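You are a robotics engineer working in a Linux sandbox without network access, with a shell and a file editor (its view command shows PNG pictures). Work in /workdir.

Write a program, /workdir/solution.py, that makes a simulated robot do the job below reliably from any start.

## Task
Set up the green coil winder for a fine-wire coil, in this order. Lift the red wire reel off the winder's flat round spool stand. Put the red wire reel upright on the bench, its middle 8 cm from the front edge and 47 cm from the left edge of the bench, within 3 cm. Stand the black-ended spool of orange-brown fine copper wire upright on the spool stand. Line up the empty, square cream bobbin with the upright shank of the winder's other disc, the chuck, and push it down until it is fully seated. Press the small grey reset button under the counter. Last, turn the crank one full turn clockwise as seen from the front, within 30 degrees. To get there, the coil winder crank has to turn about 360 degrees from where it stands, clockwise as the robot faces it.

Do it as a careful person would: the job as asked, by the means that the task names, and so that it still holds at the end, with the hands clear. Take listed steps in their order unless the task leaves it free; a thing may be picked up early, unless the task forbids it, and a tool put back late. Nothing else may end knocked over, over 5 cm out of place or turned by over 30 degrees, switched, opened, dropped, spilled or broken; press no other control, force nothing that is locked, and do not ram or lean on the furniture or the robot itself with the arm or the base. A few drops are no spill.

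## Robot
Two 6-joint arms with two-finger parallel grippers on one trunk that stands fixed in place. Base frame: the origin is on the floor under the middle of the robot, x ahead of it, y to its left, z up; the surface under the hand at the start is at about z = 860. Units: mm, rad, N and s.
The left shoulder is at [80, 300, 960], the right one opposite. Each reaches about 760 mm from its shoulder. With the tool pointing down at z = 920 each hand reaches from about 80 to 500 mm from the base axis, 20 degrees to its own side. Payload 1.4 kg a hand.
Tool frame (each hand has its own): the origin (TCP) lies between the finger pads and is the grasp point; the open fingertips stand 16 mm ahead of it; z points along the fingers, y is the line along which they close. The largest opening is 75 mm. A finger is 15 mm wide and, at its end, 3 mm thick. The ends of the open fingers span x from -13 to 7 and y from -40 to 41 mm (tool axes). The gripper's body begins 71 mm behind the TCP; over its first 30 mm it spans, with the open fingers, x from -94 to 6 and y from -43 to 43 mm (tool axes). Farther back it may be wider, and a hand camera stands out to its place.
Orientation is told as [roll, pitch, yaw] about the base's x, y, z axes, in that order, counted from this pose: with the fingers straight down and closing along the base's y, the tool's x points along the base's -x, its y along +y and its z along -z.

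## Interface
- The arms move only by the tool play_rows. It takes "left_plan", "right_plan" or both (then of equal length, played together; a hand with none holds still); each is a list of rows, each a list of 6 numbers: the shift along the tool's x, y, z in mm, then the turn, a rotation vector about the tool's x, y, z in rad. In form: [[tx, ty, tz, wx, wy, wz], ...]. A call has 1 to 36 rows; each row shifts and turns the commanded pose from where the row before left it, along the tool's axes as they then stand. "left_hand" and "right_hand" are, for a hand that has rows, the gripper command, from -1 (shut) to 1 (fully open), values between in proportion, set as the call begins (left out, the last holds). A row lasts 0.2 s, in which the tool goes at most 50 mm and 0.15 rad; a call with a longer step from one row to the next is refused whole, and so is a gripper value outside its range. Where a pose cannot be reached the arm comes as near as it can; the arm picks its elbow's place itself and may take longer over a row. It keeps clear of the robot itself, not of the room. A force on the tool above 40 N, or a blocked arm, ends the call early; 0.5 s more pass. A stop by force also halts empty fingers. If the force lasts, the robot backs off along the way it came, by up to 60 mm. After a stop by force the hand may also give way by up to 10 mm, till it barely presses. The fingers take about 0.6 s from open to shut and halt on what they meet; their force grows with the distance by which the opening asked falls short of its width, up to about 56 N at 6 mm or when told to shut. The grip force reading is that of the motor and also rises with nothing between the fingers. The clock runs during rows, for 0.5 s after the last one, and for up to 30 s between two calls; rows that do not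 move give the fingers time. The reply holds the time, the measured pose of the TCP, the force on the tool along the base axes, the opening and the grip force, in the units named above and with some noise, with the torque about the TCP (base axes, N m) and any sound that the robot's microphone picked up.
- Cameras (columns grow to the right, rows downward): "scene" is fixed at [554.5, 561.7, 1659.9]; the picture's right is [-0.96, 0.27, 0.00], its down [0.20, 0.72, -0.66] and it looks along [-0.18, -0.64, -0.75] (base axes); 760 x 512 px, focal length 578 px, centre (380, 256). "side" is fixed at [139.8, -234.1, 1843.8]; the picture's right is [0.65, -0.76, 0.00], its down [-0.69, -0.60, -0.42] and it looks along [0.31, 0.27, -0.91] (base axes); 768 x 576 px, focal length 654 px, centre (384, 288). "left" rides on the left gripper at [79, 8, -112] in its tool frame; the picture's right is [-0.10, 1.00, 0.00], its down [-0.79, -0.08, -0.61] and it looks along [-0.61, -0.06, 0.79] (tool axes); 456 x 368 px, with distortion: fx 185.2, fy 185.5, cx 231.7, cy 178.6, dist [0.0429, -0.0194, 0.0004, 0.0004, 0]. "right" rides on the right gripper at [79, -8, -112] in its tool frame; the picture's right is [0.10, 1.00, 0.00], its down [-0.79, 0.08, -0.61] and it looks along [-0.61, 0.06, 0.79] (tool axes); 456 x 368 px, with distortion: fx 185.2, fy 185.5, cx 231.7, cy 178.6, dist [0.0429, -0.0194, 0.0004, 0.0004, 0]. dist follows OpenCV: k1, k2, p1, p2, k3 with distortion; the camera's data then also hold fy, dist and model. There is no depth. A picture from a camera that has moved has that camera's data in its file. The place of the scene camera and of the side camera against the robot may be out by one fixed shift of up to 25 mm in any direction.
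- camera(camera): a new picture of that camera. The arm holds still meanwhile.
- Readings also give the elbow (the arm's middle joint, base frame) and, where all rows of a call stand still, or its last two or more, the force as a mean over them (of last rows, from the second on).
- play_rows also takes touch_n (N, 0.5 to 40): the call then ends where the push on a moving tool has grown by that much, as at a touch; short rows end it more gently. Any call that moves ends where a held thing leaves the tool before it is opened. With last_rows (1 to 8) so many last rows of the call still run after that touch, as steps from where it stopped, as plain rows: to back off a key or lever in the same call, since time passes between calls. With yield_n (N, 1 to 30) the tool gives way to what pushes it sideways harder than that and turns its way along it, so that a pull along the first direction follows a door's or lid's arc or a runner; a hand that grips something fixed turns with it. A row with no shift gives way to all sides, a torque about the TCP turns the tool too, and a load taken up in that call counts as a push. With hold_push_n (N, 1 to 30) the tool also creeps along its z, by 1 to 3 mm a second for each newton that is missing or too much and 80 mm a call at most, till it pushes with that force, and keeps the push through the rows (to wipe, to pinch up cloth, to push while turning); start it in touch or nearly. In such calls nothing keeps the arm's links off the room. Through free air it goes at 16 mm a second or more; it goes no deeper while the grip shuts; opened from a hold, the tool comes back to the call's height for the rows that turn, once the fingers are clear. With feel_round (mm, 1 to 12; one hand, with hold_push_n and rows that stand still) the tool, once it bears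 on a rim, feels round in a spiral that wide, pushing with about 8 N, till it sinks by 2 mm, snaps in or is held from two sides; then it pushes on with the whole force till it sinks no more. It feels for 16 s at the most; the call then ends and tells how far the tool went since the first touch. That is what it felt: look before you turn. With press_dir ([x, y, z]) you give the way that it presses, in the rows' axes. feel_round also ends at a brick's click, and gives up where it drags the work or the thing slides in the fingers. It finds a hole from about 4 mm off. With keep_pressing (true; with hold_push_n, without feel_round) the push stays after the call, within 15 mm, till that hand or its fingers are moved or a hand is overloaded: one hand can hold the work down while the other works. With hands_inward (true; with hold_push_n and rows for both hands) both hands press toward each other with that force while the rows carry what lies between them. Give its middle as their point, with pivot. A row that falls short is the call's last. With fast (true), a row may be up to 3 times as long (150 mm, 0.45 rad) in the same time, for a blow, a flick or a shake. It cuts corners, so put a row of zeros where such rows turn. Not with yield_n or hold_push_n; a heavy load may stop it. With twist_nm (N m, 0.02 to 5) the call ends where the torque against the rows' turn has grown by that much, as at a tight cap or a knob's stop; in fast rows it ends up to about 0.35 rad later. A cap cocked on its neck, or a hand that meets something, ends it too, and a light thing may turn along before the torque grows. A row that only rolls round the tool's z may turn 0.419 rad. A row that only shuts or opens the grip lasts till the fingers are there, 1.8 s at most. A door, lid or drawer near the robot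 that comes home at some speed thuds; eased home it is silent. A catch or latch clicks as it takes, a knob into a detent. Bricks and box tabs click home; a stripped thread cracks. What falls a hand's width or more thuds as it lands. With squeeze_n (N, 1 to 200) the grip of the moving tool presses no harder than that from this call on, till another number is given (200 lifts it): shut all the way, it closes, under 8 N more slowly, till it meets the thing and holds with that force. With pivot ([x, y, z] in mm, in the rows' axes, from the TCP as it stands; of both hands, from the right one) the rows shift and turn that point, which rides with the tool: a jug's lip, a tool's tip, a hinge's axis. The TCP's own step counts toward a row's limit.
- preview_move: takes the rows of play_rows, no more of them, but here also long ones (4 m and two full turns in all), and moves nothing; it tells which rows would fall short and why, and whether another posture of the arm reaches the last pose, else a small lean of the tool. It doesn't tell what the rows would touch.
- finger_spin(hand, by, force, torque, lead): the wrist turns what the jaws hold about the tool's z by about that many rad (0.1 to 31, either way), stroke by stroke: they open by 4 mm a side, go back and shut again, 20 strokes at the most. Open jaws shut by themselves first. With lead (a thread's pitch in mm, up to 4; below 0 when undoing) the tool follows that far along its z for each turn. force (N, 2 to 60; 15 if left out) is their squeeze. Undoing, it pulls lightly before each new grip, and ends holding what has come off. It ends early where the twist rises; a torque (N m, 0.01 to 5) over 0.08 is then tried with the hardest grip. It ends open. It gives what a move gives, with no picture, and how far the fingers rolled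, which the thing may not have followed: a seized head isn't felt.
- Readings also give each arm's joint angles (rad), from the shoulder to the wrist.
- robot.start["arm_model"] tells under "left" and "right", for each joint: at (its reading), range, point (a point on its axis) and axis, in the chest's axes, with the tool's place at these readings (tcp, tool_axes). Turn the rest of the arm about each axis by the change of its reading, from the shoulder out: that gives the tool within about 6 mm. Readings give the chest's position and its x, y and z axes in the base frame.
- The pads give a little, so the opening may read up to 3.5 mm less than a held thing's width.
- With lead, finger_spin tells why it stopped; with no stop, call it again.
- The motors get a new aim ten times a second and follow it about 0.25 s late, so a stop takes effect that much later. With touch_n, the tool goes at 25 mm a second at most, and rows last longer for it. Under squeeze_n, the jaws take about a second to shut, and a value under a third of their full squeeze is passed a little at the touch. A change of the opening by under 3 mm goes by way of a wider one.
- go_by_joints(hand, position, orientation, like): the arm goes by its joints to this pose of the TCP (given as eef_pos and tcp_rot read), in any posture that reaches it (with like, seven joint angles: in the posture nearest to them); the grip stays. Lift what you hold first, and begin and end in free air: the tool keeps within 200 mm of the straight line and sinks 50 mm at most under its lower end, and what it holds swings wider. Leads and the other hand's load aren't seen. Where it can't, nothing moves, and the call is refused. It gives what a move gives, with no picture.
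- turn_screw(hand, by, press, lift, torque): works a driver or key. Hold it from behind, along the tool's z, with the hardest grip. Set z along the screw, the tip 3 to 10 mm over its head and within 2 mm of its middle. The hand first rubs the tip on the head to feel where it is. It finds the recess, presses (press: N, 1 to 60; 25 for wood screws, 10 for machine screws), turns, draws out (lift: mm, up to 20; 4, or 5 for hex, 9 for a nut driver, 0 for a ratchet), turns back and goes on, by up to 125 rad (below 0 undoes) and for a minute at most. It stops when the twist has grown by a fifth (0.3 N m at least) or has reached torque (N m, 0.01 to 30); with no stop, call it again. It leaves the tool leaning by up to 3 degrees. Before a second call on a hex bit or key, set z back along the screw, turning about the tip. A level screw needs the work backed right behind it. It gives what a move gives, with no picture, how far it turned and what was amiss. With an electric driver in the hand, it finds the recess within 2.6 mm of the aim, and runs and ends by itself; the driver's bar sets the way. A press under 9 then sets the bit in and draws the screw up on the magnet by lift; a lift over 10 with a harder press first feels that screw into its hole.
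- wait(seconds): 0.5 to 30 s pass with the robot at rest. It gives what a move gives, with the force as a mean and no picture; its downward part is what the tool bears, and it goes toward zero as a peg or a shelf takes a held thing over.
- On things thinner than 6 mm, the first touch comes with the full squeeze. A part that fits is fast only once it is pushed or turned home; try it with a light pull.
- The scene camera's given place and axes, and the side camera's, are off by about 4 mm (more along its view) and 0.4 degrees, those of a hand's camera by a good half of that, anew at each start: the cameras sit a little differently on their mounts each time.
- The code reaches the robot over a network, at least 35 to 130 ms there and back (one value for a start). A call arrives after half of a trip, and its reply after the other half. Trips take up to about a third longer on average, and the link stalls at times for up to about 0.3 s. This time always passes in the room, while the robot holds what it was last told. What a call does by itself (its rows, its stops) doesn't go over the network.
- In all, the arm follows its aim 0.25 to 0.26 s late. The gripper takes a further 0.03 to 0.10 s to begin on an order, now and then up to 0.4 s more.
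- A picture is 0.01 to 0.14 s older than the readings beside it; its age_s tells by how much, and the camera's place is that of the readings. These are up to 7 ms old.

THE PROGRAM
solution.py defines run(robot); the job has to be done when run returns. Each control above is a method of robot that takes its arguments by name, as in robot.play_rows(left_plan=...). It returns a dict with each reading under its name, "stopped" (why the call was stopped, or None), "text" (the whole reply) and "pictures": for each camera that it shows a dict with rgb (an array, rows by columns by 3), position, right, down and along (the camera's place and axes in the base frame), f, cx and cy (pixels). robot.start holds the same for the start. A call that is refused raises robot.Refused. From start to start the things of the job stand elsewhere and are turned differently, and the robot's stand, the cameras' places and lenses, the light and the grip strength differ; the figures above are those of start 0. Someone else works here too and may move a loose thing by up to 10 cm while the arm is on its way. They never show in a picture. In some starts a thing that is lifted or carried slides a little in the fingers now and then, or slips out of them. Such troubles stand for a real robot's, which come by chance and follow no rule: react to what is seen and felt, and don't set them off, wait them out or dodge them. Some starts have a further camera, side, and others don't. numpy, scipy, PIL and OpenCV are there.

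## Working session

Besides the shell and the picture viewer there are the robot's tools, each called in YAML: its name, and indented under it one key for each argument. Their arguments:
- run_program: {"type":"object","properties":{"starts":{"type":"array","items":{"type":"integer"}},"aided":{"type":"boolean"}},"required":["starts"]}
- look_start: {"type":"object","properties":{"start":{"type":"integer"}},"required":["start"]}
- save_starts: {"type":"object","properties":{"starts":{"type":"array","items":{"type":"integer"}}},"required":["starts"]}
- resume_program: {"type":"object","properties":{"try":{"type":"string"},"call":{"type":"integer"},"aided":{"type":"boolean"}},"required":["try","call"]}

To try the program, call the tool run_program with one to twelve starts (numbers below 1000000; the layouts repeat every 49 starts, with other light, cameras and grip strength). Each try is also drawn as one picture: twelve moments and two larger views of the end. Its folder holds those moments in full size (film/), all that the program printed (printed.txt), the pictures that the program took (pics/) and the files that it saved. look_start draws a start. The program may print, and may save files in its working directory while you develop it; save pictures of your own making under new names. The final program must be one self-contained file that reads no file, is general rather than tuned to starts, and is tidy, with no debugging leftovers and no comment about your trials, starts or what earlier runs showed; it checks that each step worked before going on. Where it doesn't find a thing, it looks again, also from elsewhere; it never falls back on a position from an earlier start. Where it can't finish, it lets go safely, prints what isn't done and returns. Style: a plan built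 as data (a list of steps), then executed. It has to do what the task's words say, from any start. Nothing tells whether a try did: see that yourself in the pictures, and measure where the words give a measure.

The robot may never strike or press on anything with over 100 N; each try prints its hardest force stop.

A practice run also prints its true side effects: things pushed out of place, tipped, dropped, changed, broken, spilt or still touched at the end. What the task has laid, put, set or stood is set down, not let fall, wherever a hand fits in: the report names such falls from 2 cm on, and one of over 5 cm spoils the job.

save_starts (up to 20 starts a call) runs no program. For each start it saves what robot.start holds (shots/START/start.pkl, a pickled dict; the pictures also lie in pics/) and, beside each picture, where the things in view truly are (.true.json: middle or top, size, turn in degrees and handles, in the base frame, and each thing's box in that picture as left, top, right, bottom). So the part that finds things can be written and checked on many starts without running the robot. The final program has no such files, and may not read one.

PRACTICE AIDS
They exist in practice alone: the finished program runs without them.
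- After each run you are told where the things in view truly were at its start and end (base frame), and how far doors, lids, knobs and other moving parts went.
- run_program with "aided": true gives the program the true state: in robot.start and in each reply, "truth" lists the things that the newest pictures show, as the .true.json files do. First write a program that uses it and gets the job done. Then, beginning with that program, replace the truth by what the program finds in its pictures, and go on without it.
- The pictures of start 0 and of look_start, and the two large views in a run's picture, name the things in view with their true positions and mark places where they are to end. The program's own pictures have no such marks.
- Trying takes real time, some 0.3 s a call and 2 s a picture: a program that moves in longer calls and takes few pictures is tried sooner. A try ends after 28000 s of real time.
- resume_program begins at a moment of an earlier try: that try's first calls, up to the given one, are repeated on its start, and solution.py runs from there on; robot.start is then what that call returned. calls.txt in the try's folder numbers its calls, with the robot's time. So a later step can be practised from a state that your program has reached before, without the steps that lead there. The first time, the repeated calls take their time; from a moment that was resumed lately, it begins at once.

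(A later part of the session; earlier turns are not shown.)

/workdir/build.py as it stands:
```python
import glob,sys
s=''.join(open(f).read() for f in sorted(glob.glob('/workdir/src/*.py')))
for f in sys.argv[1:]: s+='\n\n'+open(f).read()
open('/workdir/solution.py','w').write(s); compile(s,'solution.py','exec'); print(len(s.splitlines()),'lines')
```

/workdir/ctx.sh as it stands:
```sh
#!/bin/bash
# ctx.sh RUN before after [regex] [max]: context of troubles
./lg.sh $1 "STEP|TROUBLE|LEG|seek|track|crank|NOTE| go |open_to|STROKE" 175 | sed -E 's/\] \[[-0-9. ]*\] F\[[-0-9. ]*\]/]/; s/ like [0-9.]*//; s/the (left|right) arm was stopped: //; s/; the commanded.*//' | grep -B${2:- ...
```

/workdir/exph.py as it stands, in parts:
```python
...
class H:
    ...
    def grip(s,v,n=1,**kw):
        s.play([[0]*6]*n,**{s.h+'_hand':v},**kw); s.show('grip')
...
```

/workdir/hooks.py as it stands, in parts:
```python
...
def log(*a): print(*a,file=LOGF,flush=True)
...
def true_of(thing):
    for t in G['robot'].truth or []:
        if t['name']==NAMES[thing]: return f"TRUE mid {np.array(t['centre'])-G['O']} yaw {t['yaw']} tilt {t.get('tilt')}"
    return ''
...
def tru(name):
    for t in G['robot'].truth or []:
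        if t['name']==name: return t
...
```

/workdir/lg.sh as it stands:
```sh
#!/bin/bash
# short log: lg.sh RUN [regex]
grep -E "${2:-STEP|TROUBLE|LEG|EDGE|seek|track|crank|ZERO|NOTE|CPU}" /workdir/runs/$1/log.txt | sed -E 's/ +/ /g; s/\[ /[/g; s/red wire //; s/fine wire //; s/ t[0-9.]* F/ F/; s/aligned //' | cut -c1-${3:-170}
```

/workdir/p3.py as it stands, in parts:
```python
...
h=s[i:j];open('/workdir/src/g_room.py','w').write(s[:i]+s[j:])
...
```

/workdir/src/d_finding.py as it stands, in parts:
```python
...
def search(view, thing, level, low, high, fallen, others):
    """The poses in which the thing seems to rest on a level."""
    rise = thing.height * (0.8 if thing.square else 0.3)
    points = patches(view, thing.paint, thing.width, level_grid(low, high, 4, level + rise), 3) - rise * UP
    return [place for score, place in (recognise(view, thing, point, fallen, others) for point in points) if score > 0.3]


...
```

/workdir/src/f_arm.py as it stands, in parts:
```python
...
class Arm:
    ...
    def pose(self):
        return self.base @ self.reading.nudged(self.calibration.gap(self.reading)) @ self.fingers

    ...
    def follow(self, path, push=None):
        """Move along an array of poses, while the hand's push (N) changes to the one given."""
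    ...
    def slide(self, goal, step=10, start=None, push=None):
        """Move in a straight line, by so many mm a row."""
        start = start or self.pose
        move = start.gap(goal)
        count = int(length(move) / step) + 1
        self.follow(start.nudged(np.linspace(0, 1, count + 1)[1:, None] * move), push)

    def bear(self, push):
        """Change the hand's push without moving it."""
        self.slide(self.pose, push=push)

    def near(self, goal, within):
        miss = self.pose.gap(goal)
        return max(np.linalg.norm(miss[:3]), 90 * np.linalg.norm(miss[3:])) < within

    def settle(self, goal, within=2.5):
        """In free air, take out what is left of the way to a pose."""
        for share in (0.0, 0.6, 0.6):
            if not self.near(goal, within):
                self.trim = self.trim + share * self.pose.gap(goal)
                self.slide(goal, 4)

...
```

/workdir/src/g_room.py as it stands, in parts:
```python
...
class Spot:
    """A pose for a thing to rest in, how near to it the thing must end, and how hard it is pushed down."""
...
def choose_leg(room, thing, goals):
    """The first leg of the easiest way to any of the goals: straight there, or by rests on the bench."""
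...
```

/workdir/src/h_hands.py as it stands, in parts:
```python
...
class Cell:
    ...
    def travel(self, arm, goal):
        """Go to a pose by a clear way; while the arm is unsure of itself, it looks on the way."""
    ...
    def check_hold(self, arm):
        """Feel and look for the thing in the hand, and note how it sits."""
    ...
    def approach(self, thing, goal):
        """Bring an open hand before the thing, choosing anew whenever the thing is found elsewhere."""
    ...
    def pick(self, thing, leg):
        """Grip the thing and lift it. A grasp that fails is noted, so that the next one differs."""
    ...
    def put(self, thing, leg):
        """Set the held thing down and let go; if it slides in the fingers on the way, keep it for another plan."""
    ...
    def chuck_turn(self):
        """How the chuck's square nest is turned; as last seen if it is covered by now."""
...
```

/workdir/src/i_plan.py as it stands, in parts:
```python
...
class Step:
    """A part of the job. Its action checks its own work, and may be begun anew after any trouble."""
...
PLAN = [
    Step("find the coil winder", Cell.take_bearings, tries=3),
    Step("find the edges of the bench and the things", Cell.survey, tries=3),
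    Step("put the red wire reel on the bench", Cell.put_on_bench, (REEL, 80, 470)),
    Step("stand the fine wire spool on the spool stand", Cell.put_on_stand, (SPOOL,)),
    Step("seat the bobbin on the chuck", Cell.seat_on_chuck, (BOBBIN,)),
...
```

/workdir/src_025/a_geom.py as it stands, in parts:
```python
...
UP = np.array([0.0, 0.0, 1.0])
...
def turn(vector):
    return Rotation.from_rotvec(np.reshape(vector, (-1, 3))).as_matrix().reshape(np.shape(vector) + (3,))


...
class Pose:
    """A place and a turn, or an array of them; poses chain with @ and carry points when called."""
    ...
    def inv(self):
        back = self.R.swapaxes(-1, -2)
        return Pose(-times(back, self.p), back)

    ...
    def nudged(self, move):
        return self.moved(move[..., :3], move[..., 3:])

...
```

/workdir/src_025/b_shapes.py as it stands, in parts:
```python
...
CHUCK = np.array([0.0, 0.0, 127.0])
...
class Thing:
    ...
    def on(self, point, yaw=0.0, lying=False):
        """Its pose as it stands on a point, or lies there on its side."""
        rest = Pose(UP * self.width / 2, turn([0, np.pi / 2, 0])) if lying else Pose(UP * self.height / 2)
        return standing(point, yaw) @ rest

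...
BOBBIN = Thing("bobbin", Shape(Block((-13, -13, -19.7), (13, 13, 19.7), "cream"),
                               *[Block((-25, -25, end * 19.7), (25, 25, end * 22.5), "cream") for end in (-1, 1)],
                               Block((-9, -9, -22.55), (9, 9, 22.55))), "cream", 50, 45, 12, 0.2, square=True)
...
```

run_program:
  starts: [129,135,138,139,140,141,142,143,144,146,161,162]
  aided: true

```text
start 129: the program ran to its end; ended at 307 s after 152 calls; force stops 0; side effects: none; picture: runs/027_start129/film.png
truly, at the start (base frame, mm): insulated wire reel middle [621.0, -48.0, 1001.0], turned -174.0 degrees; fine copper wire spool middle [471.0, 162.0, 885.0], turned 21.0 degrees; winder spool stand top [610.0, -55.0, 984.0], turned -90.0 degrees; coil bobbin middle [541.0, 258.0, 882.0], turned 88.0 degrees; winder chuck top [590.0, 80.0, 987.0], turned -90.0 degrees; coil winder reset button middle [507.0, 85.0, 898.0], slid to -0.0 (shut 0.0, open 3.0); coil winder crank middle [475.0, -40.0, 899.0], turned to -0.0 degrees (shut 0.0, open 360.0); new field coil middle [490.0, -331.0, 876.0], turned -90.0 degrees; varnish brush middle [590.0, -441.0, 867.0], turned -170.0 degrees; varnish tin middle [650.0, -331.0, 890.0], turned -90.0 degrees; winding bench left drawer middle [584.0, -200.0, 743.0], slid to 0.0 (shut 0.0, open 386.0); coil winder spindle middle [590.0, 80.0, 986.0], turned to 0.0 degrees (shut 0.0, open 360.0)
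truly, at the end (base frame, mm): insulated wire reel middle [461.0, -169.0, 877.0], turned -167.0 degrees; fine copper wire spool middle [611.0, -54.0, 1009.0], turned 21.0 degrees; winder spool stand top [610.0, -55.0, 984.0], turned -90.0 degrees; coil bobbin middle [592.0, 78.0, 1009.0], turned 88.0 degrees; winder chuck top [590.0, 80.0, 987.0], turned -91.0 degrees; coil winder reset button middle [507.0, 85.0, 898.0], slid to -0.0 (shut 0.0, open 3.0); coil winder crank middle [475.0, -40.0, 899.0], turned to 359.8 degrees (shut 0.0, open 360.0); new field coil middle [490.0, -331.0, 876.0], turned -90.0 degrees; varnish brush middle [590.0, -441.0, 867.0], turned -170.0 degrees; coil winder spindle middle [590.0, 80.0, 986.0], turned to 2878.6 degrees (shut 0.0, open 360.0); varnish tin middle [650.0, -331.0, 890.0], turned -90.0 degrees
truly, parts that move: coil winder reset button slides from 0 (shut) to 3 (open) mm: -0 at the start, -0 to 3 on the way, -0 at the end; coil winder crank turns from 0 (shut) to 360 (open) degrees: -0 at the start, -0 to 359.8 on the way, 359.8 at the end; winding bench left drawer slides from 0 (shut) to 386 (open) mm: 0 at the start, 0 to 0 on the way, 0 at the end; coil winder spindle turns from 0 (shut) to 360 (open) degrees: 0 at the start, -0.3 to 2878.6 on the way, 2878.6 at the end
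The winder is set up.

start 135: the program ran to its end; ended at 305 s after 141 calls; force stops 0; side effects: none; picture: runs/027_start135/film.png
truly, at the start (base frame, mm): insulated wire reel middle [604.0, -69.0, 1001.0], turned -65.0 degrees; fine copper wire spool middle [453.0, 112.0, 885.0], turned 77.0 degrees; winder spool stand top [610.0, -55.0, 984.0], turned -90.0 degrees; coil bobbin middle [431.0, 192.0, 882.0], turned -179.0 degrees; winder chuck top [590.0, 80.0, 987.0], turned -90.0 degrees; coil winder reset button middle [507.0, 85.0, 898.0], slid to -0.0 (shut 0.0, open 3.0); coil winder crank middle [475.0, -40.0, 899.0], turned to -0.0 degrees (shut 0.0, open 360.0); new field coil middle [435.0, -370.0, 876.0], turned -90.0 degrees; varnish brush middle [535.0, -480.0, 867.0], turned -170.0 degrees; varnish tin middle [595.0, -370.0, 890.0], turned -90.0 degrees; coil winder spindle middle [590.0, 80.0, 986.0], turned to 0.0 degrees (shut 0.0, open 360.0); winding bench left drawer middle [584.0, -200.0, 743.0], slid to 0.0 (shut 0.0, open 386.0)
truly, at the end (base frame, mm): insulated wire reel middle [458.0, -170.0, 877.0], turned -71.0 degrees; fine copper wire spool middle [611.0, -55.0, 1009.0], turned 62.0 degrees; winder spool stand top [610.0, -55.0, 984.0], turned -90.0 degrees; coil bobbin middle [591.0, 79.0, 1009.0], turned -147.0 degrees; winder chuck top [590.0, 80.0, 987.0], turned -58.0 degrees; coil winder reset button middle [507.0, 85.0, 898.0], slid to -0.0 (shut 0.0, open 3.0); coil winder crank middle [475.0, -38.0, 899.0], turned to 364.0 degrees (shut 0.0, open 360.0); new field coil middle [435.0, -370.0, 876.0], turned -90.0 degrees; varnish brush middle [535.0, -480.0, 867.0], turned -170.0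 degrees; varnish tin middle [595.0, -370.0, 890.0], turned -90.0 degrees; coil winder spindle middle [590.0, 80.0, 986.0], turned to 2911.9 degrees (shut 0.0, open 360.0)
truly, parts that move: coil winder reset button slides from 0 (shut) to 3 (open) mm: -0 at the start, -0 to 2.7 on the way, -0 at the end; coil winder crank turns from 0 (shut) to 360 (open) degrees: -0 at the start, -0.2 to 364 on the way, 364 at the end; coil winder spindle turns from 0 (shut) to 360 (open) degrees: 0 at the start, -1.3 to 2911.9 on the way, 2911.9 at the end; winding bench left drawer slides from 0 (shut) to 386 (open) mm: 0 at the start, 0 to 0 on the way, 0 at the end
The winder is set up.

start 138: the program ran to its end; ended at 421 s after 187 calls; force stops 0; side effects: none; picture: runs/027_start138/film.png
truly, at the start (base frame, mm): insulated wire reel middle [606.0, -173.0, 1001.0], turned -143.0 degrees; fine copper wire spool middle [445.0, 12.0, 885.0], turned -155.0 degrees; winder spool stand top [610.0, -155.0, 984.0], turned -90.0 degrees; coil bobbin middle [568.0, 122.0, 882.0], turned 47.0 degrees; winder chuck top [590.0, -20.0, 987.0], turned -90.0 degrees; coil winder reset button middle [507.0, -15.0, 898.0], slid to -0.0 (shut 0.0, open 3.0); coil winder crank middle [475.0, -140.0, 899.0], turned to -0.0 degrees (shut 0.0, open 360.0); new field coil middle [490.0, -431.0, 876.0], turned -90.0 degrees; winding bench left drawer middle [584.0, -300.0, 743.0], slid to 0.0 (shut 0.0, open 386.0); varnish tin middle [650.0, -431.0, 890.0], turned -90.0 degrees; varnish brush middle [590.0, -541.0, 867.0], turned -170.0 degrees; coil winder spindle middle [590.0, -20.0, 986.0], turned to 0.0 degrees (shut 0.0, open 360.0)
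truly, at the end (base frame, mm): insulated wire reel middle [456.0, -268.0, 877.0], turned -150.0 degrees; fine copper wire spool middle [610.0, -156.0, 1009.0], turned -164.0 degrees; winder spool stand top [610.0, -155.0, 984.0], turned -90.0 degrees; coil bobbin middle [592.0, -19.0, 1009.0], turned 140.0 degrees; winder chuck top [590.0, -20.0, 987.0], turned -41.0 degrees; coil winder reset button middle [507.0, -15.0, 898.0], slid to -0.0 (shut 0.0, open 3.0); coil winder crank middle [475.0, -136.0, 900.0], turned to 366.1 degrees (shut 0.0, open 360.0); new field coil middle [490.0, -431.0, 876.0], turned -90.0 degrees; varnish brush middle [590.0, -541.0, 867.0], turned -170.0 degrees; varnish tin middle [650.0, -431.0, 890.0], turned -90.0 degrees; winding bench left drawer middle [584.0, -300.0, 743.0], slid to 0.0 (shut 0.0, open 386.0)
truly, parts that move: coil winder reset button slides from 0 (shut) to 3 (open) mm: -0 at the start, -0 to 3 on the way, -0 at the end; coil winder crank turns from 0 (shut) to 360 (open) degrees: -0 at the start, -0.5 to 366.1 on the way, 366.1 at the end; winding bench left drawer slides from 0 (shut) to 386 (open) mm: 0 at the start, 0 to 0 on the way, 0 at the end; coil winder spindle turns from 0 (shut) to 360 (open) degrees: 0 at the start, -4.2 to 2929.2 on the way, 2929.2 at the end
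Trouble: the red wire reel does not go down into its place.
The winder is set up.

start 139: the program ran to its end; ended at 346 s after 159 calls; force stops 0; side effects: none; picture: runs/027_start139/film.png
truly, at the start (base frame, mm): insulated wire reel middle [623.0, -13.0, 1001.0], turned -63.0 degrees; fine copper wire spool middle [441.0, 221.0, 885.0], turned -78.0 degrees; winder spool stand top [610.0, -5.0, 984.0], turned -90.0 degrees; coil bobbin middle [678.0, 290.0, 882.0], turned 78.0 degrees; winder chuck top [590.0, 130.0, 987.0], turned -90.0 degrees; coil winder reset button middle [507.0, 135.0, 898.0], slid to -0.0 (shut 0.0, open 3.0); coil winder crank middle [475.0, 10.0, 899.0], turned to -0.0 degrees (shut 0.0, open 360.0); new field coil middle [490.0, -280.0, 876.0], turned -90.0 degrees; varnish brush middle [590.0, -390.0, 867.0], turned -170.0 degrees; varnish tin middle [650.0, -280.0, 890.0], turned -90.0 degrees; winding bench left drawer middle [584.0, -150.0, 743.0], slid to 0.0 (shut 0.0, open 386.0); coil winder spindle middle [590.0, 130.0, 986.0], turned to 0.0 degrees (shut 0.0, open 360.0)
truly, at the end (base frame, mm): insulated wire reel middle [461.0, -119.0, 877.0], turned -63.0 degrees; fine copper wire spool middle [614.0, -1.0, 1009.0], turned -100.0 degrees; winder spool stand top [610.0, -5.0, 984.0], turned -90.0 degrees; coil bobbin middle [591.0, 129.0, 1009.0], turned 84.0 degrees; winder chuck top [590.0, 130.0, 987.0], turned -97.0 degrees; coil winder reset button middle [507.0, 135.0, 898.0], slid to -0.0 (shut 0.0, open 3.0); coil winder crank middle [475.0, 9.0, 899.0], turned to 359.1 degrees (shut 0.0, open 360.0); new field coil middle [490.0, -280.0, 876.0], turned -90.0 degrees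; varnish brush middle [590.0, -390.0, 867.0], turned -170.0 degrees; coil winder spindle middle [590.0, 130.0, 986.0], turned to 2873.0 degrees (shut 0.0, open 360.0); varnish tin middle [650.0, -280.0, 890.0], turned -90.0 degrees
truly, parts that move: coil winder reset button slides from 0 (shut) to 3 (open) mm: -0 at the start, -0 to 2.9 on the way, -0 at the end; coil winder crank turns from 0 (shut) to 360 (open) degrees: -0 at the start, -0.5 to 359.1 on the way, 359.1 at the end; winding bench left drawer slides from 0 (shut) to 386 (open) mm: 0 at the start, 0 to 0 on the way, 0 at the end; coil winder spindle turns from 0 (shut) to 360 (open) degrees: 0 at the start, -4 to 2873 on the way, 2873 at the end
Trouble: the red wire reel moved as the hand came.
The winder is set up.

start 140: the program ran to its end; ended at 537 s after 227 calls; force stops 0; side effects: none; picture: runs/027_start140/film.png
truly, at the start (base frame, mm): insulated wire reel middle [596.0, -49.0, 1001.0], turned -24.0 degrees; fine copper wire spool middle [480.0, 233.0, 885.0], turned 52.0 degrees; winder spool stand top [610.0, -55.0, 984.0], turned -90.0 degrees; coil bobbin middle [570.0, 261.0, 882.0], turned 80.0 degrees; winder chuck top [590.0, 80.0, 987.0], turned -90.0 degrees; coil winder reset button middle [507.0, 85.0, 898.0], slid to -0.0 (shut 0.0, open 3.0); coil winder crank middle [475.0, -40.0, 899.0], turned to -0.0 degrees (shut 0.0, open 360.0); new field coil middle [490.0, -329.0, 876.0], turned -90.0 degrees; varnish brush middle [590.0, -439.0, 867.0], turned -170.0 degrees; varnish tin middle [650.0, -329.0, 890.0], turned -90.0 degrees; winding bench left drawer middle [584.0, -200.0, 743.0], slid to 0.0 (shut 0.0, open 386.0); coil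 winder spindle middle [590.0, 80.0, 986.0], turned to 0.0 degrees (shut 0.0, open 360.0)
truly, at the end (base frame, mm): insulated wire reel middle [460.0, -171.0, 877.0], turned -24.0 degrees; fine copper wire spool middle [612.0, -56.0, 1009.0], turned 50.0 degrees; winder spool stand top [610.0, -55.0, 984.0], turned -90.0 degrees; coil bobbin middle [590.0, 79.0, 1009.0], turned 96.0 degrees; winder chuck top [590.0, 80.0, 987.0], turned -82.0 degrees; coil winder reset button middle [507.0, 85.0, 898.0], slid to -0.0 (shut 0.0, open 3.0); coil winder crank middle [475.0, -39.0, 899.0], turned to 361.0 degrees (shut 0.0, open 360.0); new field coil middle [490.0, -329.0, 876.0], turned -90.0 degrees; varnish brush middle [590.0, -439.0, 867.0], turned -170.0 degrees; coil winder spindle middle [590.0, 80.0, 986.0], turned to 2888.1 degrees (shut 0.0, open 360.0); varnish tin middle [650.0, -329.0, 890.0], turned -90.0 degrees
truly, parts that move: coil winder reset button slides from 0 (shut) to 3 (open) mm: -0 at the start, -0 to 3 on the way, -0 at the end; coil winder crank turns from 0 (shut) to 360 (open) degrees: -0 at the start, -0 to 361 on the way, 361 at the end; winding bench left drawer slides from 0 (shut) to 386 (open) mm: 0 at the start, 0 to 0 on the way, 0 at the end; coil winder spindle turns from 0 (shut) to 360 (open) degrees: 0 at the start, 0 to 2888.1 on the way, 2888.1 at the end
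Trouble: the bobbin does not go down into its place.
Trouble: the bobbin does not go down into its place.
The winder is set up.

start 141: the program ran to its end; ended at 313 s after 146 calls; force stops 0; side effects: none; picture: runs/027_start141/film.png
truly, at the start (base frame, mm): insulated wire reel middle [596.0, -55.0, 1001.0], turned 133.0 degrees; fine copper wire spool middle [440.0, 111.0, 885.0], turned -40.0 degrees; winder spool stand top [610.0, -55.0, 984.0], turned -90.0 degrees; coil bobbin middle [697.0, 254.0, 882.0], turned -34.0 degrees; winder chuck top [590.0, 80.0, 987.0], turned -90.0 degrees; coil winder reset button middle [507.0, 85.0, 898.0], slid to -0.0 (shut 0.0, open 3.0); coil winder crank middle [475.0, -40.0, 899.0], turned to -0.0 degrees (shut 0.0, open 360.0); new field coil middle [512.0, -370.0, 876.0], turned -90.0 degrees; winding bench left drawer middle [584.0, -200.0, 743.0], slid to 0.0 (shut 0.0, open 386.0); varnish brush middle [612.0, -480.0, 867.0], turned -170.0 degrees; varnish tin middle [672.0, -370.0, 890.0], turned -90.0 degrees; coil winder spindle middle [590.0, 80.0, 986.0], turned to 0.0 degrees (shut 0.0, open 360.0)
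truly, at the end (base frame, mm): insulated wire reel middle [462.0, -165.0, 877.0], turned 142.0 degrees; fine copper wire spool middle [608.0, -55.0, 1009.0], turned -47.0 degrees; winder spool stand top [610.0, -55.0, 984.0], turned -90.0 degrees; coil bobbin middle [591.0, 79.0, 1009.0], turned 6.0 degrees; winder chuck top [590.0, 80.0, 987.0], turned -84.0 degrees; coil winder reset button middle [507.0, 85.0, 898.0], slid to -0.0 (shut 0.0, open 3.0); coil winder crank middle [475.0, -40.0, 899.0], turned to 360.7 degrees (shut 0.0, open 360.0); new field coil middle [512.0, -370.0, 876.0], turned -90.0 degrees; varnish brush middle [612.0, -480.0, 867.0], turned -170.0 degrees; coil winder spindle middle [590.0, 80.0, 986.0], turned to 2885.7 degrees (shut 0.0, open 360.0); varnish tin middle [672.0, -370.0, 890.0], turned -90.0 degrees
truly, parts that move: coil winder reset button slides from 0 (shut) to 3 (open) mm: -0 at the start, -0 to 3 on the way, -0 at the end; coil winder crank turns from 0 (shut) to 360 (open) degrees: -0 at the start, -0.2 to 360.7 on the way, 360.7 at the end; winding bench left drawer slides from 0 (shut) to 386 (open) mm: 0 at the start, 0 to 0 on the way, 0 at the end; coil winder spindle turns from 0 (shut) to 360 (open) degrees: 0 at the start, -1.9 to 2885.7 on the way, 2885.7 at the end
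The winder is set up.

start 142: the program ran to its end; ended at 309 s after 144 calls; force stops 0; side effects: none; picture: runs/027_start142/film.png
truly, at the start (base frame, mm): insulated wire reel middle [565.0, -153.0, 1001.0], turned -151.0 degrees; fine copper wire spool middle [429.0, 162.0, 885.0], turned 0.0 degrees; winder spool stand top [610.0, -155.0, 984.0], turned -90.0 degrees; coil bobbin middle [522.0, 117.0, 882.0], turned 168.0 degrees; winder chuck top [590.0, -20.0, 987.0], turned -90.0 degrees; coil winder reset button middle [507.0, -15.0, 898.0], slid to -0.0 (shut 0.0, open 3.0); coil winder crank middle [475.0, -140.0, 899.0], turned to -0.0 degrees (shut 0.0, open 360.0); new field coil middle [521.0, -470.0, 876.0], turned -90.0 degrees; winding bench left drawer middle [584.0, -300.0, 743.0], slid to 0.0 (shut 0.0, open 386.0); varnish tin middle [681.0, -470.0, 890.0], turned -90.0 degrees; coil winder spindle middle [590.0, -20.0, 986.0], turned to 0.0 degrees (shut 0.0, open 360.0); varnish brush middle [621.0, -580.0, 867.0], turned -170.0 degrees
truly, at the end (base frame, mm): insulated wire reel middle [459.0, -268.0, 877.0], turned 163.0 degrees; fine copper wire spool middle [608.0, -156.0, 1009.0], turned -14.0 degrees; winder spool stand top [610.0, -155.0, 984.0], turned -90.0 degrees; coil bobbin middle [591.0, -19.0, 1009.0], turned -143.0 degrees; winder chuck top [590.0, -20.0, 987.0], turned -55.0 degrees; coil winder reset button middle [507.0, -15.0, 898.0], slid to -0.0 (shut 0.0, open 3.0); coil winder crank middle [475.0, -137.0, 899.0], turned to 364.4 degrees (shut 0.0, open 360.0); new field coil middle [521.0, -470.0, 876.0], turned -90.0 degrees
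truly, parts that move: coil winder reset button slides from 0 (shut) to 3 (open) mm: -0 at the start, -0 to 3 on the way, -0 at the end; coil winder crank turns from 0 (shut) to 360 (open) degrees: -0 at the start, -0.1 to 364.4 on the way, 364.4 at the end; winding bench left drawer slides from 0 (shut) to 386 (open) mm: 0 at the start, 0 to 0 on the way, 0 at the end; coil winder spindle turns from 0 (shut) to 360 (open) degrees: 0 at the start, -0.9 to 2915.3 on the way, 2915.3 at the end
The winder is set up.

start 143: the program ran to its end; ended at 305 s after 146 calls; force stops 0; side effects: none; picture: runs/027_start143/film.png
truly, at the start (base frame, mm): insulated wire reel middle [637.0, -53.0, 1001.0], turned -136.0 degrees; fine copper wire spool middle [411.0, 75.0, 885.0], turned -116.0 degrees; winder spool stand top [610.0, -55.0, 984.0], turned -90.0 degrees; coil bobbin middle [418.0, 256.0, 882.0], turned -27.0 degrees; winder chuck top [590.0, 80.0, 987.0], turned -90.0 degrees; coil winder reset button middle [507.0, 85.0, 898.0], slid to -0.0 (shut 0.0, open 3.0); coil winder crank middle [475.0, -40.0, 899.0], turned to -0.0 degrees (shut 0.0, open 360.0); new field coil middle [453.0, -370.0, 876.0], turned -90.0 degrees; varnish brush middle [553.0, -480.0, 867.0], turned -170.0 degrees; varnish tin middle [613.0, -370.0, 890.0], turned -90.0 degrees; winding bench left drawer middle [584.0, -200.0, 743.0], slid to 0.0 (shut 0.0, open 386.0); coil winder spindle middle [590.0, 80.0, 986.0], turned to 0.0 degrees (shut 0.0, open 360.0)
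truly, at the end (base frame, mm): insulated wire reel middle [461.0, -168.0, 877.0], turned -174.0 degrees; fine copper wire spool middle [610.0, -54.0, 1009.0], turned -131.0 degrees; winder spool stand top [610.0, -55.0, 984.0], turned -90.0 degrees; coil bobbin middle [592.0, 79.0, 1009.0], turned 18.0 degrees; winder chuck top [590.0, 80.0, 987.0], turned -71.0 degrees; coil winder reset button middle [507.0, 85.0, 898.0], slid to -0.0 (shut 0.0, open 3.0); coil winder crank middle [475.0, -39.0, 899.0], turned to 362.4 degrees (shut 0.0, open 360.0); new field coil middle [453.0, -370.0, 876.0], turned -90.0 degrees; varnish brush middle [553.0, -480.0, 867.0], turned -170.0 degrees; varnish tin middle [613.0, -370.0, 890.0], turned -90.0 degrees; coil winder spindle middle [590.0, 80.0, 986.0], turned to 2899.2 degrees (shut 0.0, open 360.0)
truly, parts that move: coil winder reset button slides from 0 (shut) to 3 (open) mm: -0 at the start, -0 to 3 on the way, -0 at the end; coil winder crank turns from 0 (shut) to 360 (open) degrees: -0 at the start, -0.2 to 362.4 on the way, 362.4 at the end; winding bench left drawer slides from 0 (shut) to 386 (open) mm: 0 at the start, 0 to 0 on the way, 0 at the end; coil winder spindle turns from 0 (shut) to 360 (open) degrees: 0 at the start, -1.5 to 2899.2 on the way, 2899.2 at the end
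The winder is set up.

start 144: the program ran to its end; ended at 366 s after 169 calls; force stops 0; side effects: none; picture: runs/027_start144/film.png
truly, at the start (base frame, mm): insulated wire reel middle [628.0, -102.0, 1001.0], turned -81.0 degrees; fine copper wire spool middle [435.0, 165.0, 885.0], turned -59.0 degrees; winder spool stand top [610.0, -105.0, 984.0], turned -90.0 degrees; coil bobbin middle [704.0, 160.0, 882.0], turned -37.0 degrees; winder chuck top [590.0, 30.0, 987.0], turned -90.0 degrees; coil winder reset button middle [507.0, 35.0, 898.0], slid to -0.0 (shut 0.0, open 3.0); coil winder crank middle [475.0, -90.0, 899.0], turned to -0.0 degrees (shut 0.0, open 360.0); new field coil middle [536.0, -420.0, 876.0], turned -90.0 degrees; winding bench left drawer middle [584.0, -250.0, 743.0], slid to 0.0 (shut 0.0, open 386.0); varnish tin middle [696.0, -420.0, 890.0], turned -90.0 degrees; varnish brush middle [636.0, -530.0, 867.0], turned -170.0 degrees; coil winder spindle middle [590.0, 30.0, 986.0], turned to 0.0 degrees (shut 0.0, open 360.0)
truly, at the end (base frame, mm): insulated wire reel middle [458.0, -217.0, 877.0], turned -74.0 degrees; winding bench top [710.0, -750.0, 860.0], turned -90.0 degrees; fine copper wire spool middle [609.0, -105.0, 1009.0], turned -72.0 degrees; winder spool stand top [610.0, -105.0, 984.0], turned -90.0 degrees; coil bobbin middle [592.0, 29.0, 1009.0], turned 22.0 degrees; winder chuck top [590.0, 30.0, 987.0], turned -66.0 degrees; coil winder reset button middle [507.0, 35.0, 898.0], slid to -0.0 (shut 0.0, open 3.0); coil winder crank middle [475.0, -88.0, 899.0], turned to 363.0 degrees (shut 0.0, open 360.0); new field coil middle [536.0, -420.0, 876.0], turned -90.0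 degrees
truly, parts that move: coil winder reset button slides from 0 (shut) to 3 (open) mm: -0 at the start, -0 to 3 on the way, -0 at the end; coil winder crank turns from 0 (shut) to 360 (open) degrees: -0 at the start, -0 to 363 on the way, 363 at the end; winding bench left drawer slides from 0 (shut) to 386 (open) mm: 0 at the start, 0 to 0 on the way, 0 at the end; coil winder spindle turns from 0 (shut) to 360 (open) degrees: 0 at the start, -0.1 to 2903.8 on the way, 2903.8 at the end
The winder is set up.

start 146: the program ran to its end; ended at 319 s after 150 calls; force stops 0; side effects: none; picture: runs/027_start146/film.png
truly, at the start (base frame, mm): insulated wire reel middle [598.0, -56.0, 1001.0], turned 44.0 degrees; fine copper wire spool middle [426.0, 230.0, 885.0], turned -154.0 degrees; winder spool stand top [610.0, -55.0, 984.0], turned -90.0 degrees; coil bobbin middle [593.0, 238.0, 882.0], turned -3.0 degrees; winder chuck top [590.0, 80.0, 987.0], turned -90.0 degrees; coil winder reset button middle [507.0, 85.0, 898.0], slid to -0.0 (shut 0.0, open 3.0); coil winder crank middle [475.0, -40.0, 899.0], turned to -0.0 degrees (shut 0.0, open 360.0); new field coil middle [490.0, -331.0, 876.0], turned -90.0 degrees; varnish brush middle [590.0, -441.0, 867.0], turned -170.0 degrees; varnish tin middle [650.0, -331.0, 890.0], turned -90.0 degrees; winding bench left drawer middle [584.0, -200.0, 743.0], slid to 0.0 (shut 0.0, open 386.0); coil winder spindle middle [590.0, 80.0, 986.0], turned to 0.0 degrees (shut 0.0, open 360.0)
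truly, at the end (base frame, mm): insulated wire reel middle [448.0, -167.0, 877.0], turned 52.0 degrees; fine copper wire spool middle [606.0, -56.0, 1009.0], turned -177.0 degrees; winder spool stand top [610.0, -55.0, 984.0], turned -90.0 degrees; coil bobbin middle [591.0, 80.0, 1009.0], turned 8.0 degrees; winder chuck top [590.0, 80.0, 987.0], turned -82.0 degrees; coil winder reset button middle [507.0, 85.0, 898.0], slid to -0.0 (shut 0.0, open 3.0); coil winder crank middle [475.0, -39.0, 899.0], turned to 361.0 degrees (shut 0.0, open 360.0); new field coil middle [490.0, -331.0, 876.0], turned -90.0 degrees; varnish brush middle [590.0, -441.0, 867.0], turned -170.0 degrees; coil winder spindle middle [590.0, 80.0, 986.0], turned to 2887.9 degrees (shut 0.0, open 360.0); varnish tin middle [650.0, -331.0, 890.0], turned -90.0 degrees
truly, parts that move: coil winder reset button slides from 0 (shut) to 3 (open) mm: -0 at the start, -0 to 3 on the way, -0 at the end; coil winder crank turns from 0 (shut) to 360 (open) degrees: -0 at the start, -0 to 361 on the way, 361 at the end; winding bench left drawer slides from 0 (shut) to 386 (open) mm: 0 at the start, 0 to 0 on the way, 0 at the end; coil winder spindle turns from 0 (shut) to 360 (open) degrees: 0 at the start, 0 to 2887.9 on the way, 2887.9 at the end
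Trouble: the right arm was stopped: stopped in row 16 (right hand): the held thing left the tool; the commanded pose is now the measured one.
The winder is set up.

start 161: the program ran to its end; ended at 308 s after 141 calls; force stops 0; side effects: none; picture: runs/027_start161/film.png
truly, at the start (base frame, mm): insulated wire reel middle [569.0, -58.0, 1001.0], turned -10.0 degrees; fine copper wire spool middle [456.0, 260.0, 885.0], turned 14.0 degrees; winder spool stand top [610.0, -55.0, 984.0], turned -90.0 degrees; coil bobbin middle [422.0, 167.0, 882.0], turned -20.0 degrees; winder chuck top [590.0, 80.0, 987.0], turned -90.0 degrees; coil winder reset button middle [507.0, 85.0, 898.0], slid to -0.0 (shut 0.0, open 3.0); coil winder crank middle [475.0, -40.0, 899.0], turned to -0.0 degrees (shut 0.0, open 360.0); new field coil middle [446.0, -370.0, 876.0], turned -90.0 degrees; varnish brush middle [546.0, -480.0, 867.0], turned -170.0 degrees; varnish tin middle [606.0, -370.0, 890.0], turned -90.0 degrees; winding bench left drawer middle [584.0, -200.0, 743.0], slid to 0.0 (shut 0.0, open 386.0); coil winder spindle middle [590.0, 80.0, 986.0], turned to 0.0 degrees (shut 0.0, open 360.0)
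truly, at the end (base frame, mm): insulated wire reel middle [459.0, -170.0, 877.0], turned -38.0 degrees; fine copper wire spool middle [610.0, -57.0, 1009.0], turned -24.0 degrees; winder spool stand top [610.0, -55.0, 984.0], turned -90.0 degrees; coil bobbin middle [592.0, 79.0, 1009.0], turned 14.0 degrees; winder chuck top [590.0, 80.0, 987.0], turned -75.0 degrees; coil winder reset button middle [507.0, 85.0, 898.0], slid to -0.0 (shut 0.0, open 3.0); coil winder crank middle [475.0, -39.0, 899.0], turned to 361.9 degrees (shut 0.0, open 360.0); new field coil middle [446.0, -370.0, 876.0], turned -90.0 degrees; varnish brush middle [546.0, -480.0, 867.0], turned -170.0 degrees; varnish tin middle [606.0, -370.0, 890.0], turned -90.0 degrees; coil winder spindle middle [590.0, 80.0, 986.0], turned to 2895.3 degrees (shut 0.0, open 360.0)
truly, parts that move: coil winder reset button slides from 0 (shut) to 3 (open) mm: -0 at the start, -0 to 3 on the way, -0 at the end; coil winder crank turns from 0 (shut) to 360 (open) degrees: -0 at the start, -0.2 to 361.9 on the way, 361.9 at the end; winding bench left drawer slides from 0 (shut) to 386 (open) mm: 0 at the start, 0 to 0 on the way, 0 at the end; coil winder spindle turns from 0 (shut) to 360 (open) degrees: 0 at the start, -1.7 to 2895.3 on the way, 2895.3 at the end
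The winder is set up.

start 162: the program ran to its end; ended at 375 s after 169 calls; force stops 0; side effects: none; picture: runs/027_start162/film.png
truly, at the start (base frame, mm): insulated wire reel middle [598.0, -164.0, 1001.0], turned 113.0 degrees; fine copper wire spool middle [459.0, 92.0, 885.0], turned -166.0 degrees; winder spool stand top [610.0, -155.0, 984.0], turned -90.0 degrees; coil bobbin middle [698.0, 151.0, 882.0], turned 160.0 degrees; winder chuck top [590.0, -20.0, 987.0], turned -90.0 degrees; coil winder reset button middle [507.0, -15.0, 898.0], slid to -0.0 (shut 0.0, open 3.0); coil winder crank middle [475.0, -140.0, 899.0], turned to -0.0 degrees (shut 0.0, open 360.0); new field coil middle [528.0, -470.0, 876.0], turned -90.0 degrees; winding bench left drawer middle [584.0, -300.0, 743.0], slid to 0.0 (shut 0.0, open 386.0); varnish tin middle [688.0, -470.0, 890.0], turned -90.0 degrees; coil winder spindle middle [590.0, -20.0, 986.0], turned to 0.0 degrees (shut 0.0, open 360.0); varnish brush middle [628.0, -580.0, 867.0], turned -170.0 degrees
truly, at the end (base frame, mm): insulated wire reel middle [465.0, -268.0, 877.0], turned 68.0 degrees; fine copper wire spool middle [609.0, -155.0, 1009.0], turned 179.0 degrees; winder spool stand top [610.0, -155.0, 984.0], turned -90.0 degrees; coil bobbin middle [590.0, -18.0, 1009.0], turned -159.0 degrees; winder chuck top [590.0, -20.0, 987.0], turned -69.0 degrees; coil winder reset button middle [507.0, -15.0, 898.0], slid to -0.0 (shut 0.0, open 3.0); coil winder crank middle [475.0, -138.0, 899.0], turned to 362.7 degrees (shut 0.0, open 360.0); new field coil middle [528.0, -470.0, 876.0], turned -90.0 degrees; winding bench left drawer middle [584.0, -300.0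, 743.0], slid to 0.0 (shut 0.0, open 386.0); coil winder spindle middle [590.0, -20.0, 986.0], turned to 2901.3 degrees (shut 0.0, open 360.0)
truly, parts that move: coil winder reset button slides from 0 (shut) to 3 (open) mm: -0 at the start, -0 to 3 on the way, -0 at the end; coil winder crank turns from 0 (shut) to 360 (open) degrees: -0 at the start, -0 to 362.7 on the way, 362.7 at the end; winding bench left drawer slides from 0 (shut) to 386 (open) mm: 0 at the start, 0 to 0 on the way, 0 at the end; coil winder spindle turns from 0 (shut) to 360 (open) degrees: 0 at the start, -0.1 to 2901.3 on the way, 2901.3 at the end
The winder is set up.
```

```bash
cd /workdir; ./ctx.sh 027_start140 6 1; grep CHUCK runs/027_start140/log.txt; echo; ./ctx.sh 027_start138 7 3; echo;  ./ctx.sh 027_start146 4 6
```

```text
LEG bobbin left cost 0.6 hand [-1.9 0.1 10.6 -0. 55.4 -0. ] grasp [-22.6 184. 64.1 -9.6 55.3 0.2] leave [-1.9 0.2 160.1 -1.1 55.4 -0. ] to [0. 0. 149.5] yaw -1.1 lean 0.0
 l go 14 to [-1.9 0.2 200.1 -1.1 55.4 -0. ] miss [-0.2 0.5 -1.7] w48.8 g50.0 
 track bobbin sup 0.69 n 124 [-0.4 -0.3 190.1] yaw -0.9 lean 0.6 moved [0.5 -0. -0.2] TRUE mid [-2. 0. 189.] yaw 89.0 tilt 0
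 l go 11 to [-2.5 0.2 160.2 -1.1 56. -0.1] miss [1.4 -0.2 8.2] w48.8 g50.4 
 l go 1 to [-2.5 0.2 160.2 -1.1 56. -0.1] miss [2.9 0. 4.9] w48.8 g50.2 
 track bobbin sup 0.78 n 127 [2.2 -1. 157.5] yaw -1.1 lean 0.9 moved [-1.3 0. 0.1] TRUE mid [1. -2. 157.] yaw 89.0 tilt 1
TROUBLE the bobbin does not go down into its place
 l go 7 to [0.8 -0.8 208. -1. 57.2 -0.4] miss [0.1 0.2 -7.5] w48.8 g49.6 
--
 track bobbin sup 0.72 n 129 [-1.8 -2.9 190.4] yaw 1.9 lean 0.7 moved [1.1 -0.1 -0.3] TRUE mid [-3. -3. 190.] yaw 91.0 tilt 1
 l go 1 to [-3. 0.1 201.4 1.7 55.7 0.4] miss [-1. -0.5 -0.7] w48.7 g49.6 
 track bobbin sup 0.70 n 121 [-1.3 -0.6 188.4] yaw 1.8 lean 0.4 moved [0.2 -0. -0. ] TRUE mid [-3. -1. 187.] yaw 91.0 tilt 0
 l go 10 to [-3.1 0.1 161.5 1.8 55.8 0.3] miss [2.1 -0.8 7.9] w48.7 g49.3 
 l go 1 to [-3.1 0.1 161.5 1.8 55.8 0.3] miss [1.6 -2.3 4.4] w48.7 g50.4 
 track bobbin sup 0.76 n 125 [1.2 -1.4 157.4] yaw 1.8 lean 1.2 moved [-1.8 -0. 0. ] TRUE mid [1. -1. 157.] yaw 91.0 tilt 2
TROUBLE the bobbin does not go down into its place
 l go 7 to [-0.3 -1.1 209.2 1.7 56.5 -0.1] miss [-0.7 -1.1 -7. ] w48.7 g50.0 
    CHUCK -1.1 TRUE -0.0
    CHUCK 2.0 TRUE 0.5
    CHUCK 7.6 TRUE 1.0

 r go 2 to [-134.8 -250.7 55.3 0.3 64. 0.1] miss [-2.7 -0.6 -2.3] w58.6 g59.2 
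 r go 1 to [-134.8 -250.7 55.3 0.3 64. 0.1] miss [-1.7 -0.1 -1.4] w58.6 g59.9 
 track reel sup 0.80 n 120 [-137.9 -250.4 47. ] yaw -0.1 lean 0.5 moved [-0.1 -0. -0. ] TRUE mid [-136. -248. 46.] yaw -150.0 tilt 1
 r go 1 to [-134.7 -250.7 55.3 0.3 64. 0.1] miss [0.5 0. 1. ] w58.6 g59.6 
 r go 9 to [-134.7 -250.7 23.3 0.3 64. 0.1] miss [1.6 -1.4 2.6] w58.6 g60.0 
 r go 1 to [-134.7 -250.7 23.3 0.3 64. 0.1] miss [0.8 0.2 2.3] w58.6 g59.9 
 track reel sup 0.64 n 99 [-126.3 -250. 23.8] yaw -0.3 lean 2.0 moved [6.3 0.4 2.8] TRUE mid [-132. -249. 18.] yaw -150.0 tilt 2
TROUBLE the reel does not go down into its place
 r go 7 to [-131.7 -250.7 66.8 -0.1 64.8 0. ] miss [-2.7 -0. -5.7] w58.6 g59.6 
 track reel sup 0.77 n 115 [-136.4 -250.4 53.2] yaw -0.1 lean 0.9 moved [-6.1 -0.4 -2.6] TRUE mid [-136. -249. 51.] yaw -150.0 tilt 0
LEG reel right cost 0.3 hand [0.7 -0.4 5.7 0.3 64. 0.2] grasp [-135.6 -250.8 58.9 0.1 63.1 0.1] leave [-135. -250.7 23.2 0.3 64. 0.2] to [-135.7 -250.4 17.5] yaw 0.0 lean 0.0

 r go 6 to [12.9 -135.6 185.4 0.1 60.2 -0.2] miss [-3.1 -1.6 -4.4] w57.3 g50.8 
 r go 1 to [12.9 -135.6 185.4 0.1 60.2 -0.2] miss [-0.6 -2. -0.7] w57.3 g51.7 
 track reel sup 0.65 n 91 [11.4 -136.4 173. ] yaw -0.1 lean 2.3 moved [0.5 0.9 0.7] TRUE mid [7. -136. 172.] yaw 45.0 tilt 1
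LEG reel right cost 0.6 hand [-0.3 -0.3 10.1 0.1 61.5 -0.3] grasp [11.6 -136.7 183.2 15. 59.3 -0. ] leave [-132.2 -249.9 27.6 7.6 61.5 -0.3] to [-132. -249.6 17.5] yaw 0.0 lea
TROUBLE stopped in row 16 (right hand): the held thing left the tool
TROUBLE the reel is not between the fingers
 r go 1 to [-128.6 -247.5 68.7 7.5 63.2 0.3] miss [0.2 -0.3 -0.2] w0.4 g38.9 
 r open_to 20 F[-0.2 0.1 -0.1] w20.1 g0.1
 r go 12 to [-181.6 -254.9 110.6 7.5 63.2 0.3] miss [-0.2 0.5 -1.2] w20.1 g0.0 
 r go 12 to [-324.8 -427.1 187. 29.8 45. 0. ] miss [0.5 -0. 0.9] w20.1 g0.1 
seek reel [-142.1 -248.4 17.8] yaw -0.0 lean 0.1 TRUE mid [-142. -247. 17.] yaw 52.0 tilt 0
LEG reel right cost 0.7 hand [0. -0. 5.5 -0. 62.5 0. ] grasp [-142.1 -248.4 23.3 7.5 62.5 0.1] leave [-132. -249.6 23. 7.5 62.5 0. ] to [-132. -249.6 17.5] yaw 0.0 lean 0.0
```

```bash
cd /workdir && cat > t55.py <<'E'
import re,glob,numpy as np,collections
np.set_printoptions(precision=1,suppress=True)
D=collections.defaultdict(list)
V=r'\[([-\d. ]+)\]'
for f in sorted(glob.glob('runs/02[67]*/log.txt')):
    prev=None
    for l in open(f):
        m=re.search(r'track (.*) sup .*like [\d.]+ '+V+r' yaw ([-\d.]+).*TRUE mid '+V+r' yaw ([-\d.]+)',l)
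        if m:
            e,t=np.array(m[2].split(),float),np.array(m[4].split(),float)
            where='over chuck' if np.hypot(*t[:2])<15 and t[2]>170 else 'on chuck' if np.hypot(*t[:2])<15 else 'stand' if np.hypot(t[0]-20,t[1]+135)<40 else 'bench' if t[2]<70 else 'air'
            if np.linalg.norm(e-t)<20: D[m[1],where].append(np.r_[e-t,(float(m[3])-float(m[5])+45)%90-45])
            if m[1]=='bobbin' and where=='on chuck' and prev is not None and prev[1][2]>170: print(f[5:17],'above est',prev[0],'true',prev[1],'yaw',prev[2],'-> true',t)
            prev=e,t,(float(m[5])+45)%90-45
for k,v in sorted(D.items()): print(k,len(v),np.mean(v,0),np.std(v,0))
E
python t55.py
```

```text
026_start119 above est [ -1.5  -0.7 191.4] true [  0.  -1. 190.] yaw 0.0 -> true [  2.  -2. 150.]
026_start120 above est [  1.1  -0.1 190.6] true [  0.   0. 190.] yaw 0.0 -> true [  0.   0. 150.]
026_start122 above est [ -0.4  -1.4 189. ] true [ -1.  -2. 188.] yaw 0.0 -> true [ -1.  -2. 150.]
026_start123 above est [ -1.4   0.3 188. ] true [ -3.   0. 188.] yaw -4.0 -> true [  1.  -1. 157.]
026_start123 above est [  2.1  -0.1 190.3] true [  0.   0. 190.] yaw 1.0 -> true [  0.  -1. 150.]
026_start125 above est [  0.4  -0.4 190.5] true [  0.  -1. 190.] yaw -1.0 -> true [  0.  -2. 150.]
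026_start127 above est [ -0.6  -0.7 191.3] true [ -2.  -2. 190.] yaw -1.0 -> true [  1.  -1. 150.]
026_start127 above est [ -1.8  -1.5 189.8] true [ -2.  -2. 189.] yaw -1.0 -> true [  1.  -1. 149.]
026_start131 above est [ -0.8  -1.8 189.5] true [  4.  -6. 189.] yaw -2.0 -> true [  2.  -2. 150.]
026_start132 above est [  0.6   2.1 189.1] true [  0.   2. 188.] yaw -1.0 -> true [  0.   1. 150.]
026_start133 above est [ -1.8   0.4 187.4] true [  1.   0. 187.] yaw 0.0 -> true [  2.  -2. 150.]
026_start135 above est [  1.2   1.9 188.2] true [  0.   2. 187.] yaw 0.0 -> true [  2.   1. 150.]
026_start136 above est [ -0.2   0.9 192.2] true [ -1.   1. 191.] yaw -1.0 -> true [  2.  -1. 150.]
027_start129 above est [ -2.2  -1.1 189.4] true [ -4.  -2. 189.] yaw -1.0 -> true [  2.  -2. 150.]
027_start135 above est [ -1.2  -0.6 190.6] true [ -2.  -1. 190.] yaw -1.0 -> true [  1.  -2. 150.]
027_start138 above est [ -2.7   0.8 188.9] true [ -3.   1. 187.] yaw -1.0 -> true [  1.  -1. 149.]
027_start139 above est [  0.6   2.6 188.2] true [ -1.   3. 187.] yaw 0.0 -> true [ -1.   0. 150.]
027_start140 above est [ -0.4  -0.3 190.1] true [ -2.   0. 189.] yaw -1.0 -> true [  1.  -2. 157.]
027_start140 above est [ -1.3  -0.6 188.4] true [ -3.  -1. 187.] yaw 1.0 -> true [  1.  -1. 157.]
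027_start140 above est [ -0.5   0.2 186.8] true [ -2.   0. 186.] yaw 7.0 -> true [  0.  -1. 150.]
027_start141 above est [ -1.3   0.4 190.4] true [ -2.   1. 189.] yaw -1.0 -> true [  0.  -1. 150.]
027_start142 above est [ -0.3  -0.8 187.5] true [ -1.  -1. 186.] yaw 2.0 -> true [  0.   0. 150.]
027_start143 above est [ -0.6  -0.7 188.3] true [ -1.  -1. 187.] yaw -2.0 -> true [  2.  -1. 149.]
027_start144 above est [  1.1   0.6 189.2] true [  1.   0. 188.] yaw 0.0 -> true [  2.  -2. 149.]
027_start146 above est [  0.3   0.3 189.3] true [  0.   0. 188.] yaw 0.0 -> true [  1.   0. 150.]
027_start161 above est [ -1.1  -0.6 188.9] true [ -2.   0. 188.] yaw -1.0 -> true [  1.  -1. 150.]
027_start162 above est [ -0.3   0.7 188.3] true [ -1.   1. 187.] yaw 0.0 -> true [  1.   2. 150.]
('bobbin', 'air') 11 [0.7 0.1 1.2 0.2] [0.7 0.6 0.6 0.5]
('bobbin', 'bench') 122 [-1.3  1.5  1.   0.2] [1.7 2.  1.2 0.5]
('bobbin', 'on chuck') 50 [1.  0.2 1.  0.4] [1.6 0.4 0.8 0.6]
('bobbin', 'over chuck') 51 [0.5 0.4 0.9 0.4] [1.6 0.9 0.6 0.6]
('fine wire spool', 'air') 2 [ 1.5 -0.5  1.9 11. ] [ 0.8  0.2  0.  19.3]
('fine wire spool', 'bench') 69 [-0.3  1.1  1.3  1. ] [ 1.5  0.8  0.9 26.3]
('fine wire spool', 'stand') 101 [1.1 0.2 0.8 0.8] [ 1.5  0.6  0.4 27.4]
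('red wire reel', 'air') 26 [ 1.3 -0.   1.1 -2.3] [ 1.2  1.2  0.5 24.6]
('red wire reel', 'bench') 104 [-0.7 -1.6  1.  -5.3] [ 1.5  0.6  1.  22.4]
('red wire reel', 'stand') 61 [  2.    0.2   1.2 -11.6] [ 2.1  0.9  0.5 22.3]
```

```bash
cd /workdir && cat > e13.py <<'E'
def wiggle(r,yaw,n=2):
    a=np.linspace(0,2*np.pi*n,12*n+1);s=np.minimum(np.minimum(a,a[-1]-a)/1.0,1)
    return np.c_[r*s*np.cos(a),r*s*np.sin(a),0*a,0*a,0*a,np.radians(yaw)*s*np.sin(1.5*a)]
def trial(c):
    thing=BOBBIN;goal=Spot(thing.on(CHUCK,c.chuck_turn()),within=10,push=6)
    leg=c.approach(thing,goal);c.pick(thing,leg);leg=choose_leg(c.room,thing,[goal]);arm,planned=leg.arm,leg.arm.grip
    rng=np.random.default_rng(1)
    for k in range(14):
        a=rng.uniform(0,6.28);off=np.r_[3*np.cos(a),3*np.sin(a),0];dy=np.radians(rng.uniform(-4,4))
        def above(rise): return Pose(goal.pose.p+off+UP*rise,turn(UP*dy)@leg.leave)@leg.grip.pose.inv@planned@arm.grip.inv
        if k==0: c.travel(arm,above(goal.rise));bearing=arm.push
        for _ in range(3):
            c.check_hold(arm)
            if arm.near(above(goal.rise),3): break
            arm.settle(above(goal.rise))
        arm.slide(above(0),4);h=[(arm.pose.p-above(0).p)[2]];r=(4,7)[k%2]
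        if h[0]>5: arm.follow(above(0).nudged(wiggle(r,4)))
        h.append((arm.pose.p-above(0).p)[2])
        arm.slide(above(0),start=above(0),push=-UP*goal.push);h.append((arm.pose.p-above(0).p)[2])
        c.check_hold(arm)
        log('TRIAL',k,r,off[:2],round(np.degrees(dy),1),np.array(h),true_of(thing),'spindle',(tru('winder chuck') or {}).get('yaw'))
        arm.bear(0*UP);arm.slide(above(goal.rise),6,push=bearing)
    c.put(thing,choose_leg(c.room,thing,[goal]))
PLAN[2:]=[Step('trial',trial,tries=1)]
E
python build.py hooks.py e13.py
```

```text
1784 lines
```

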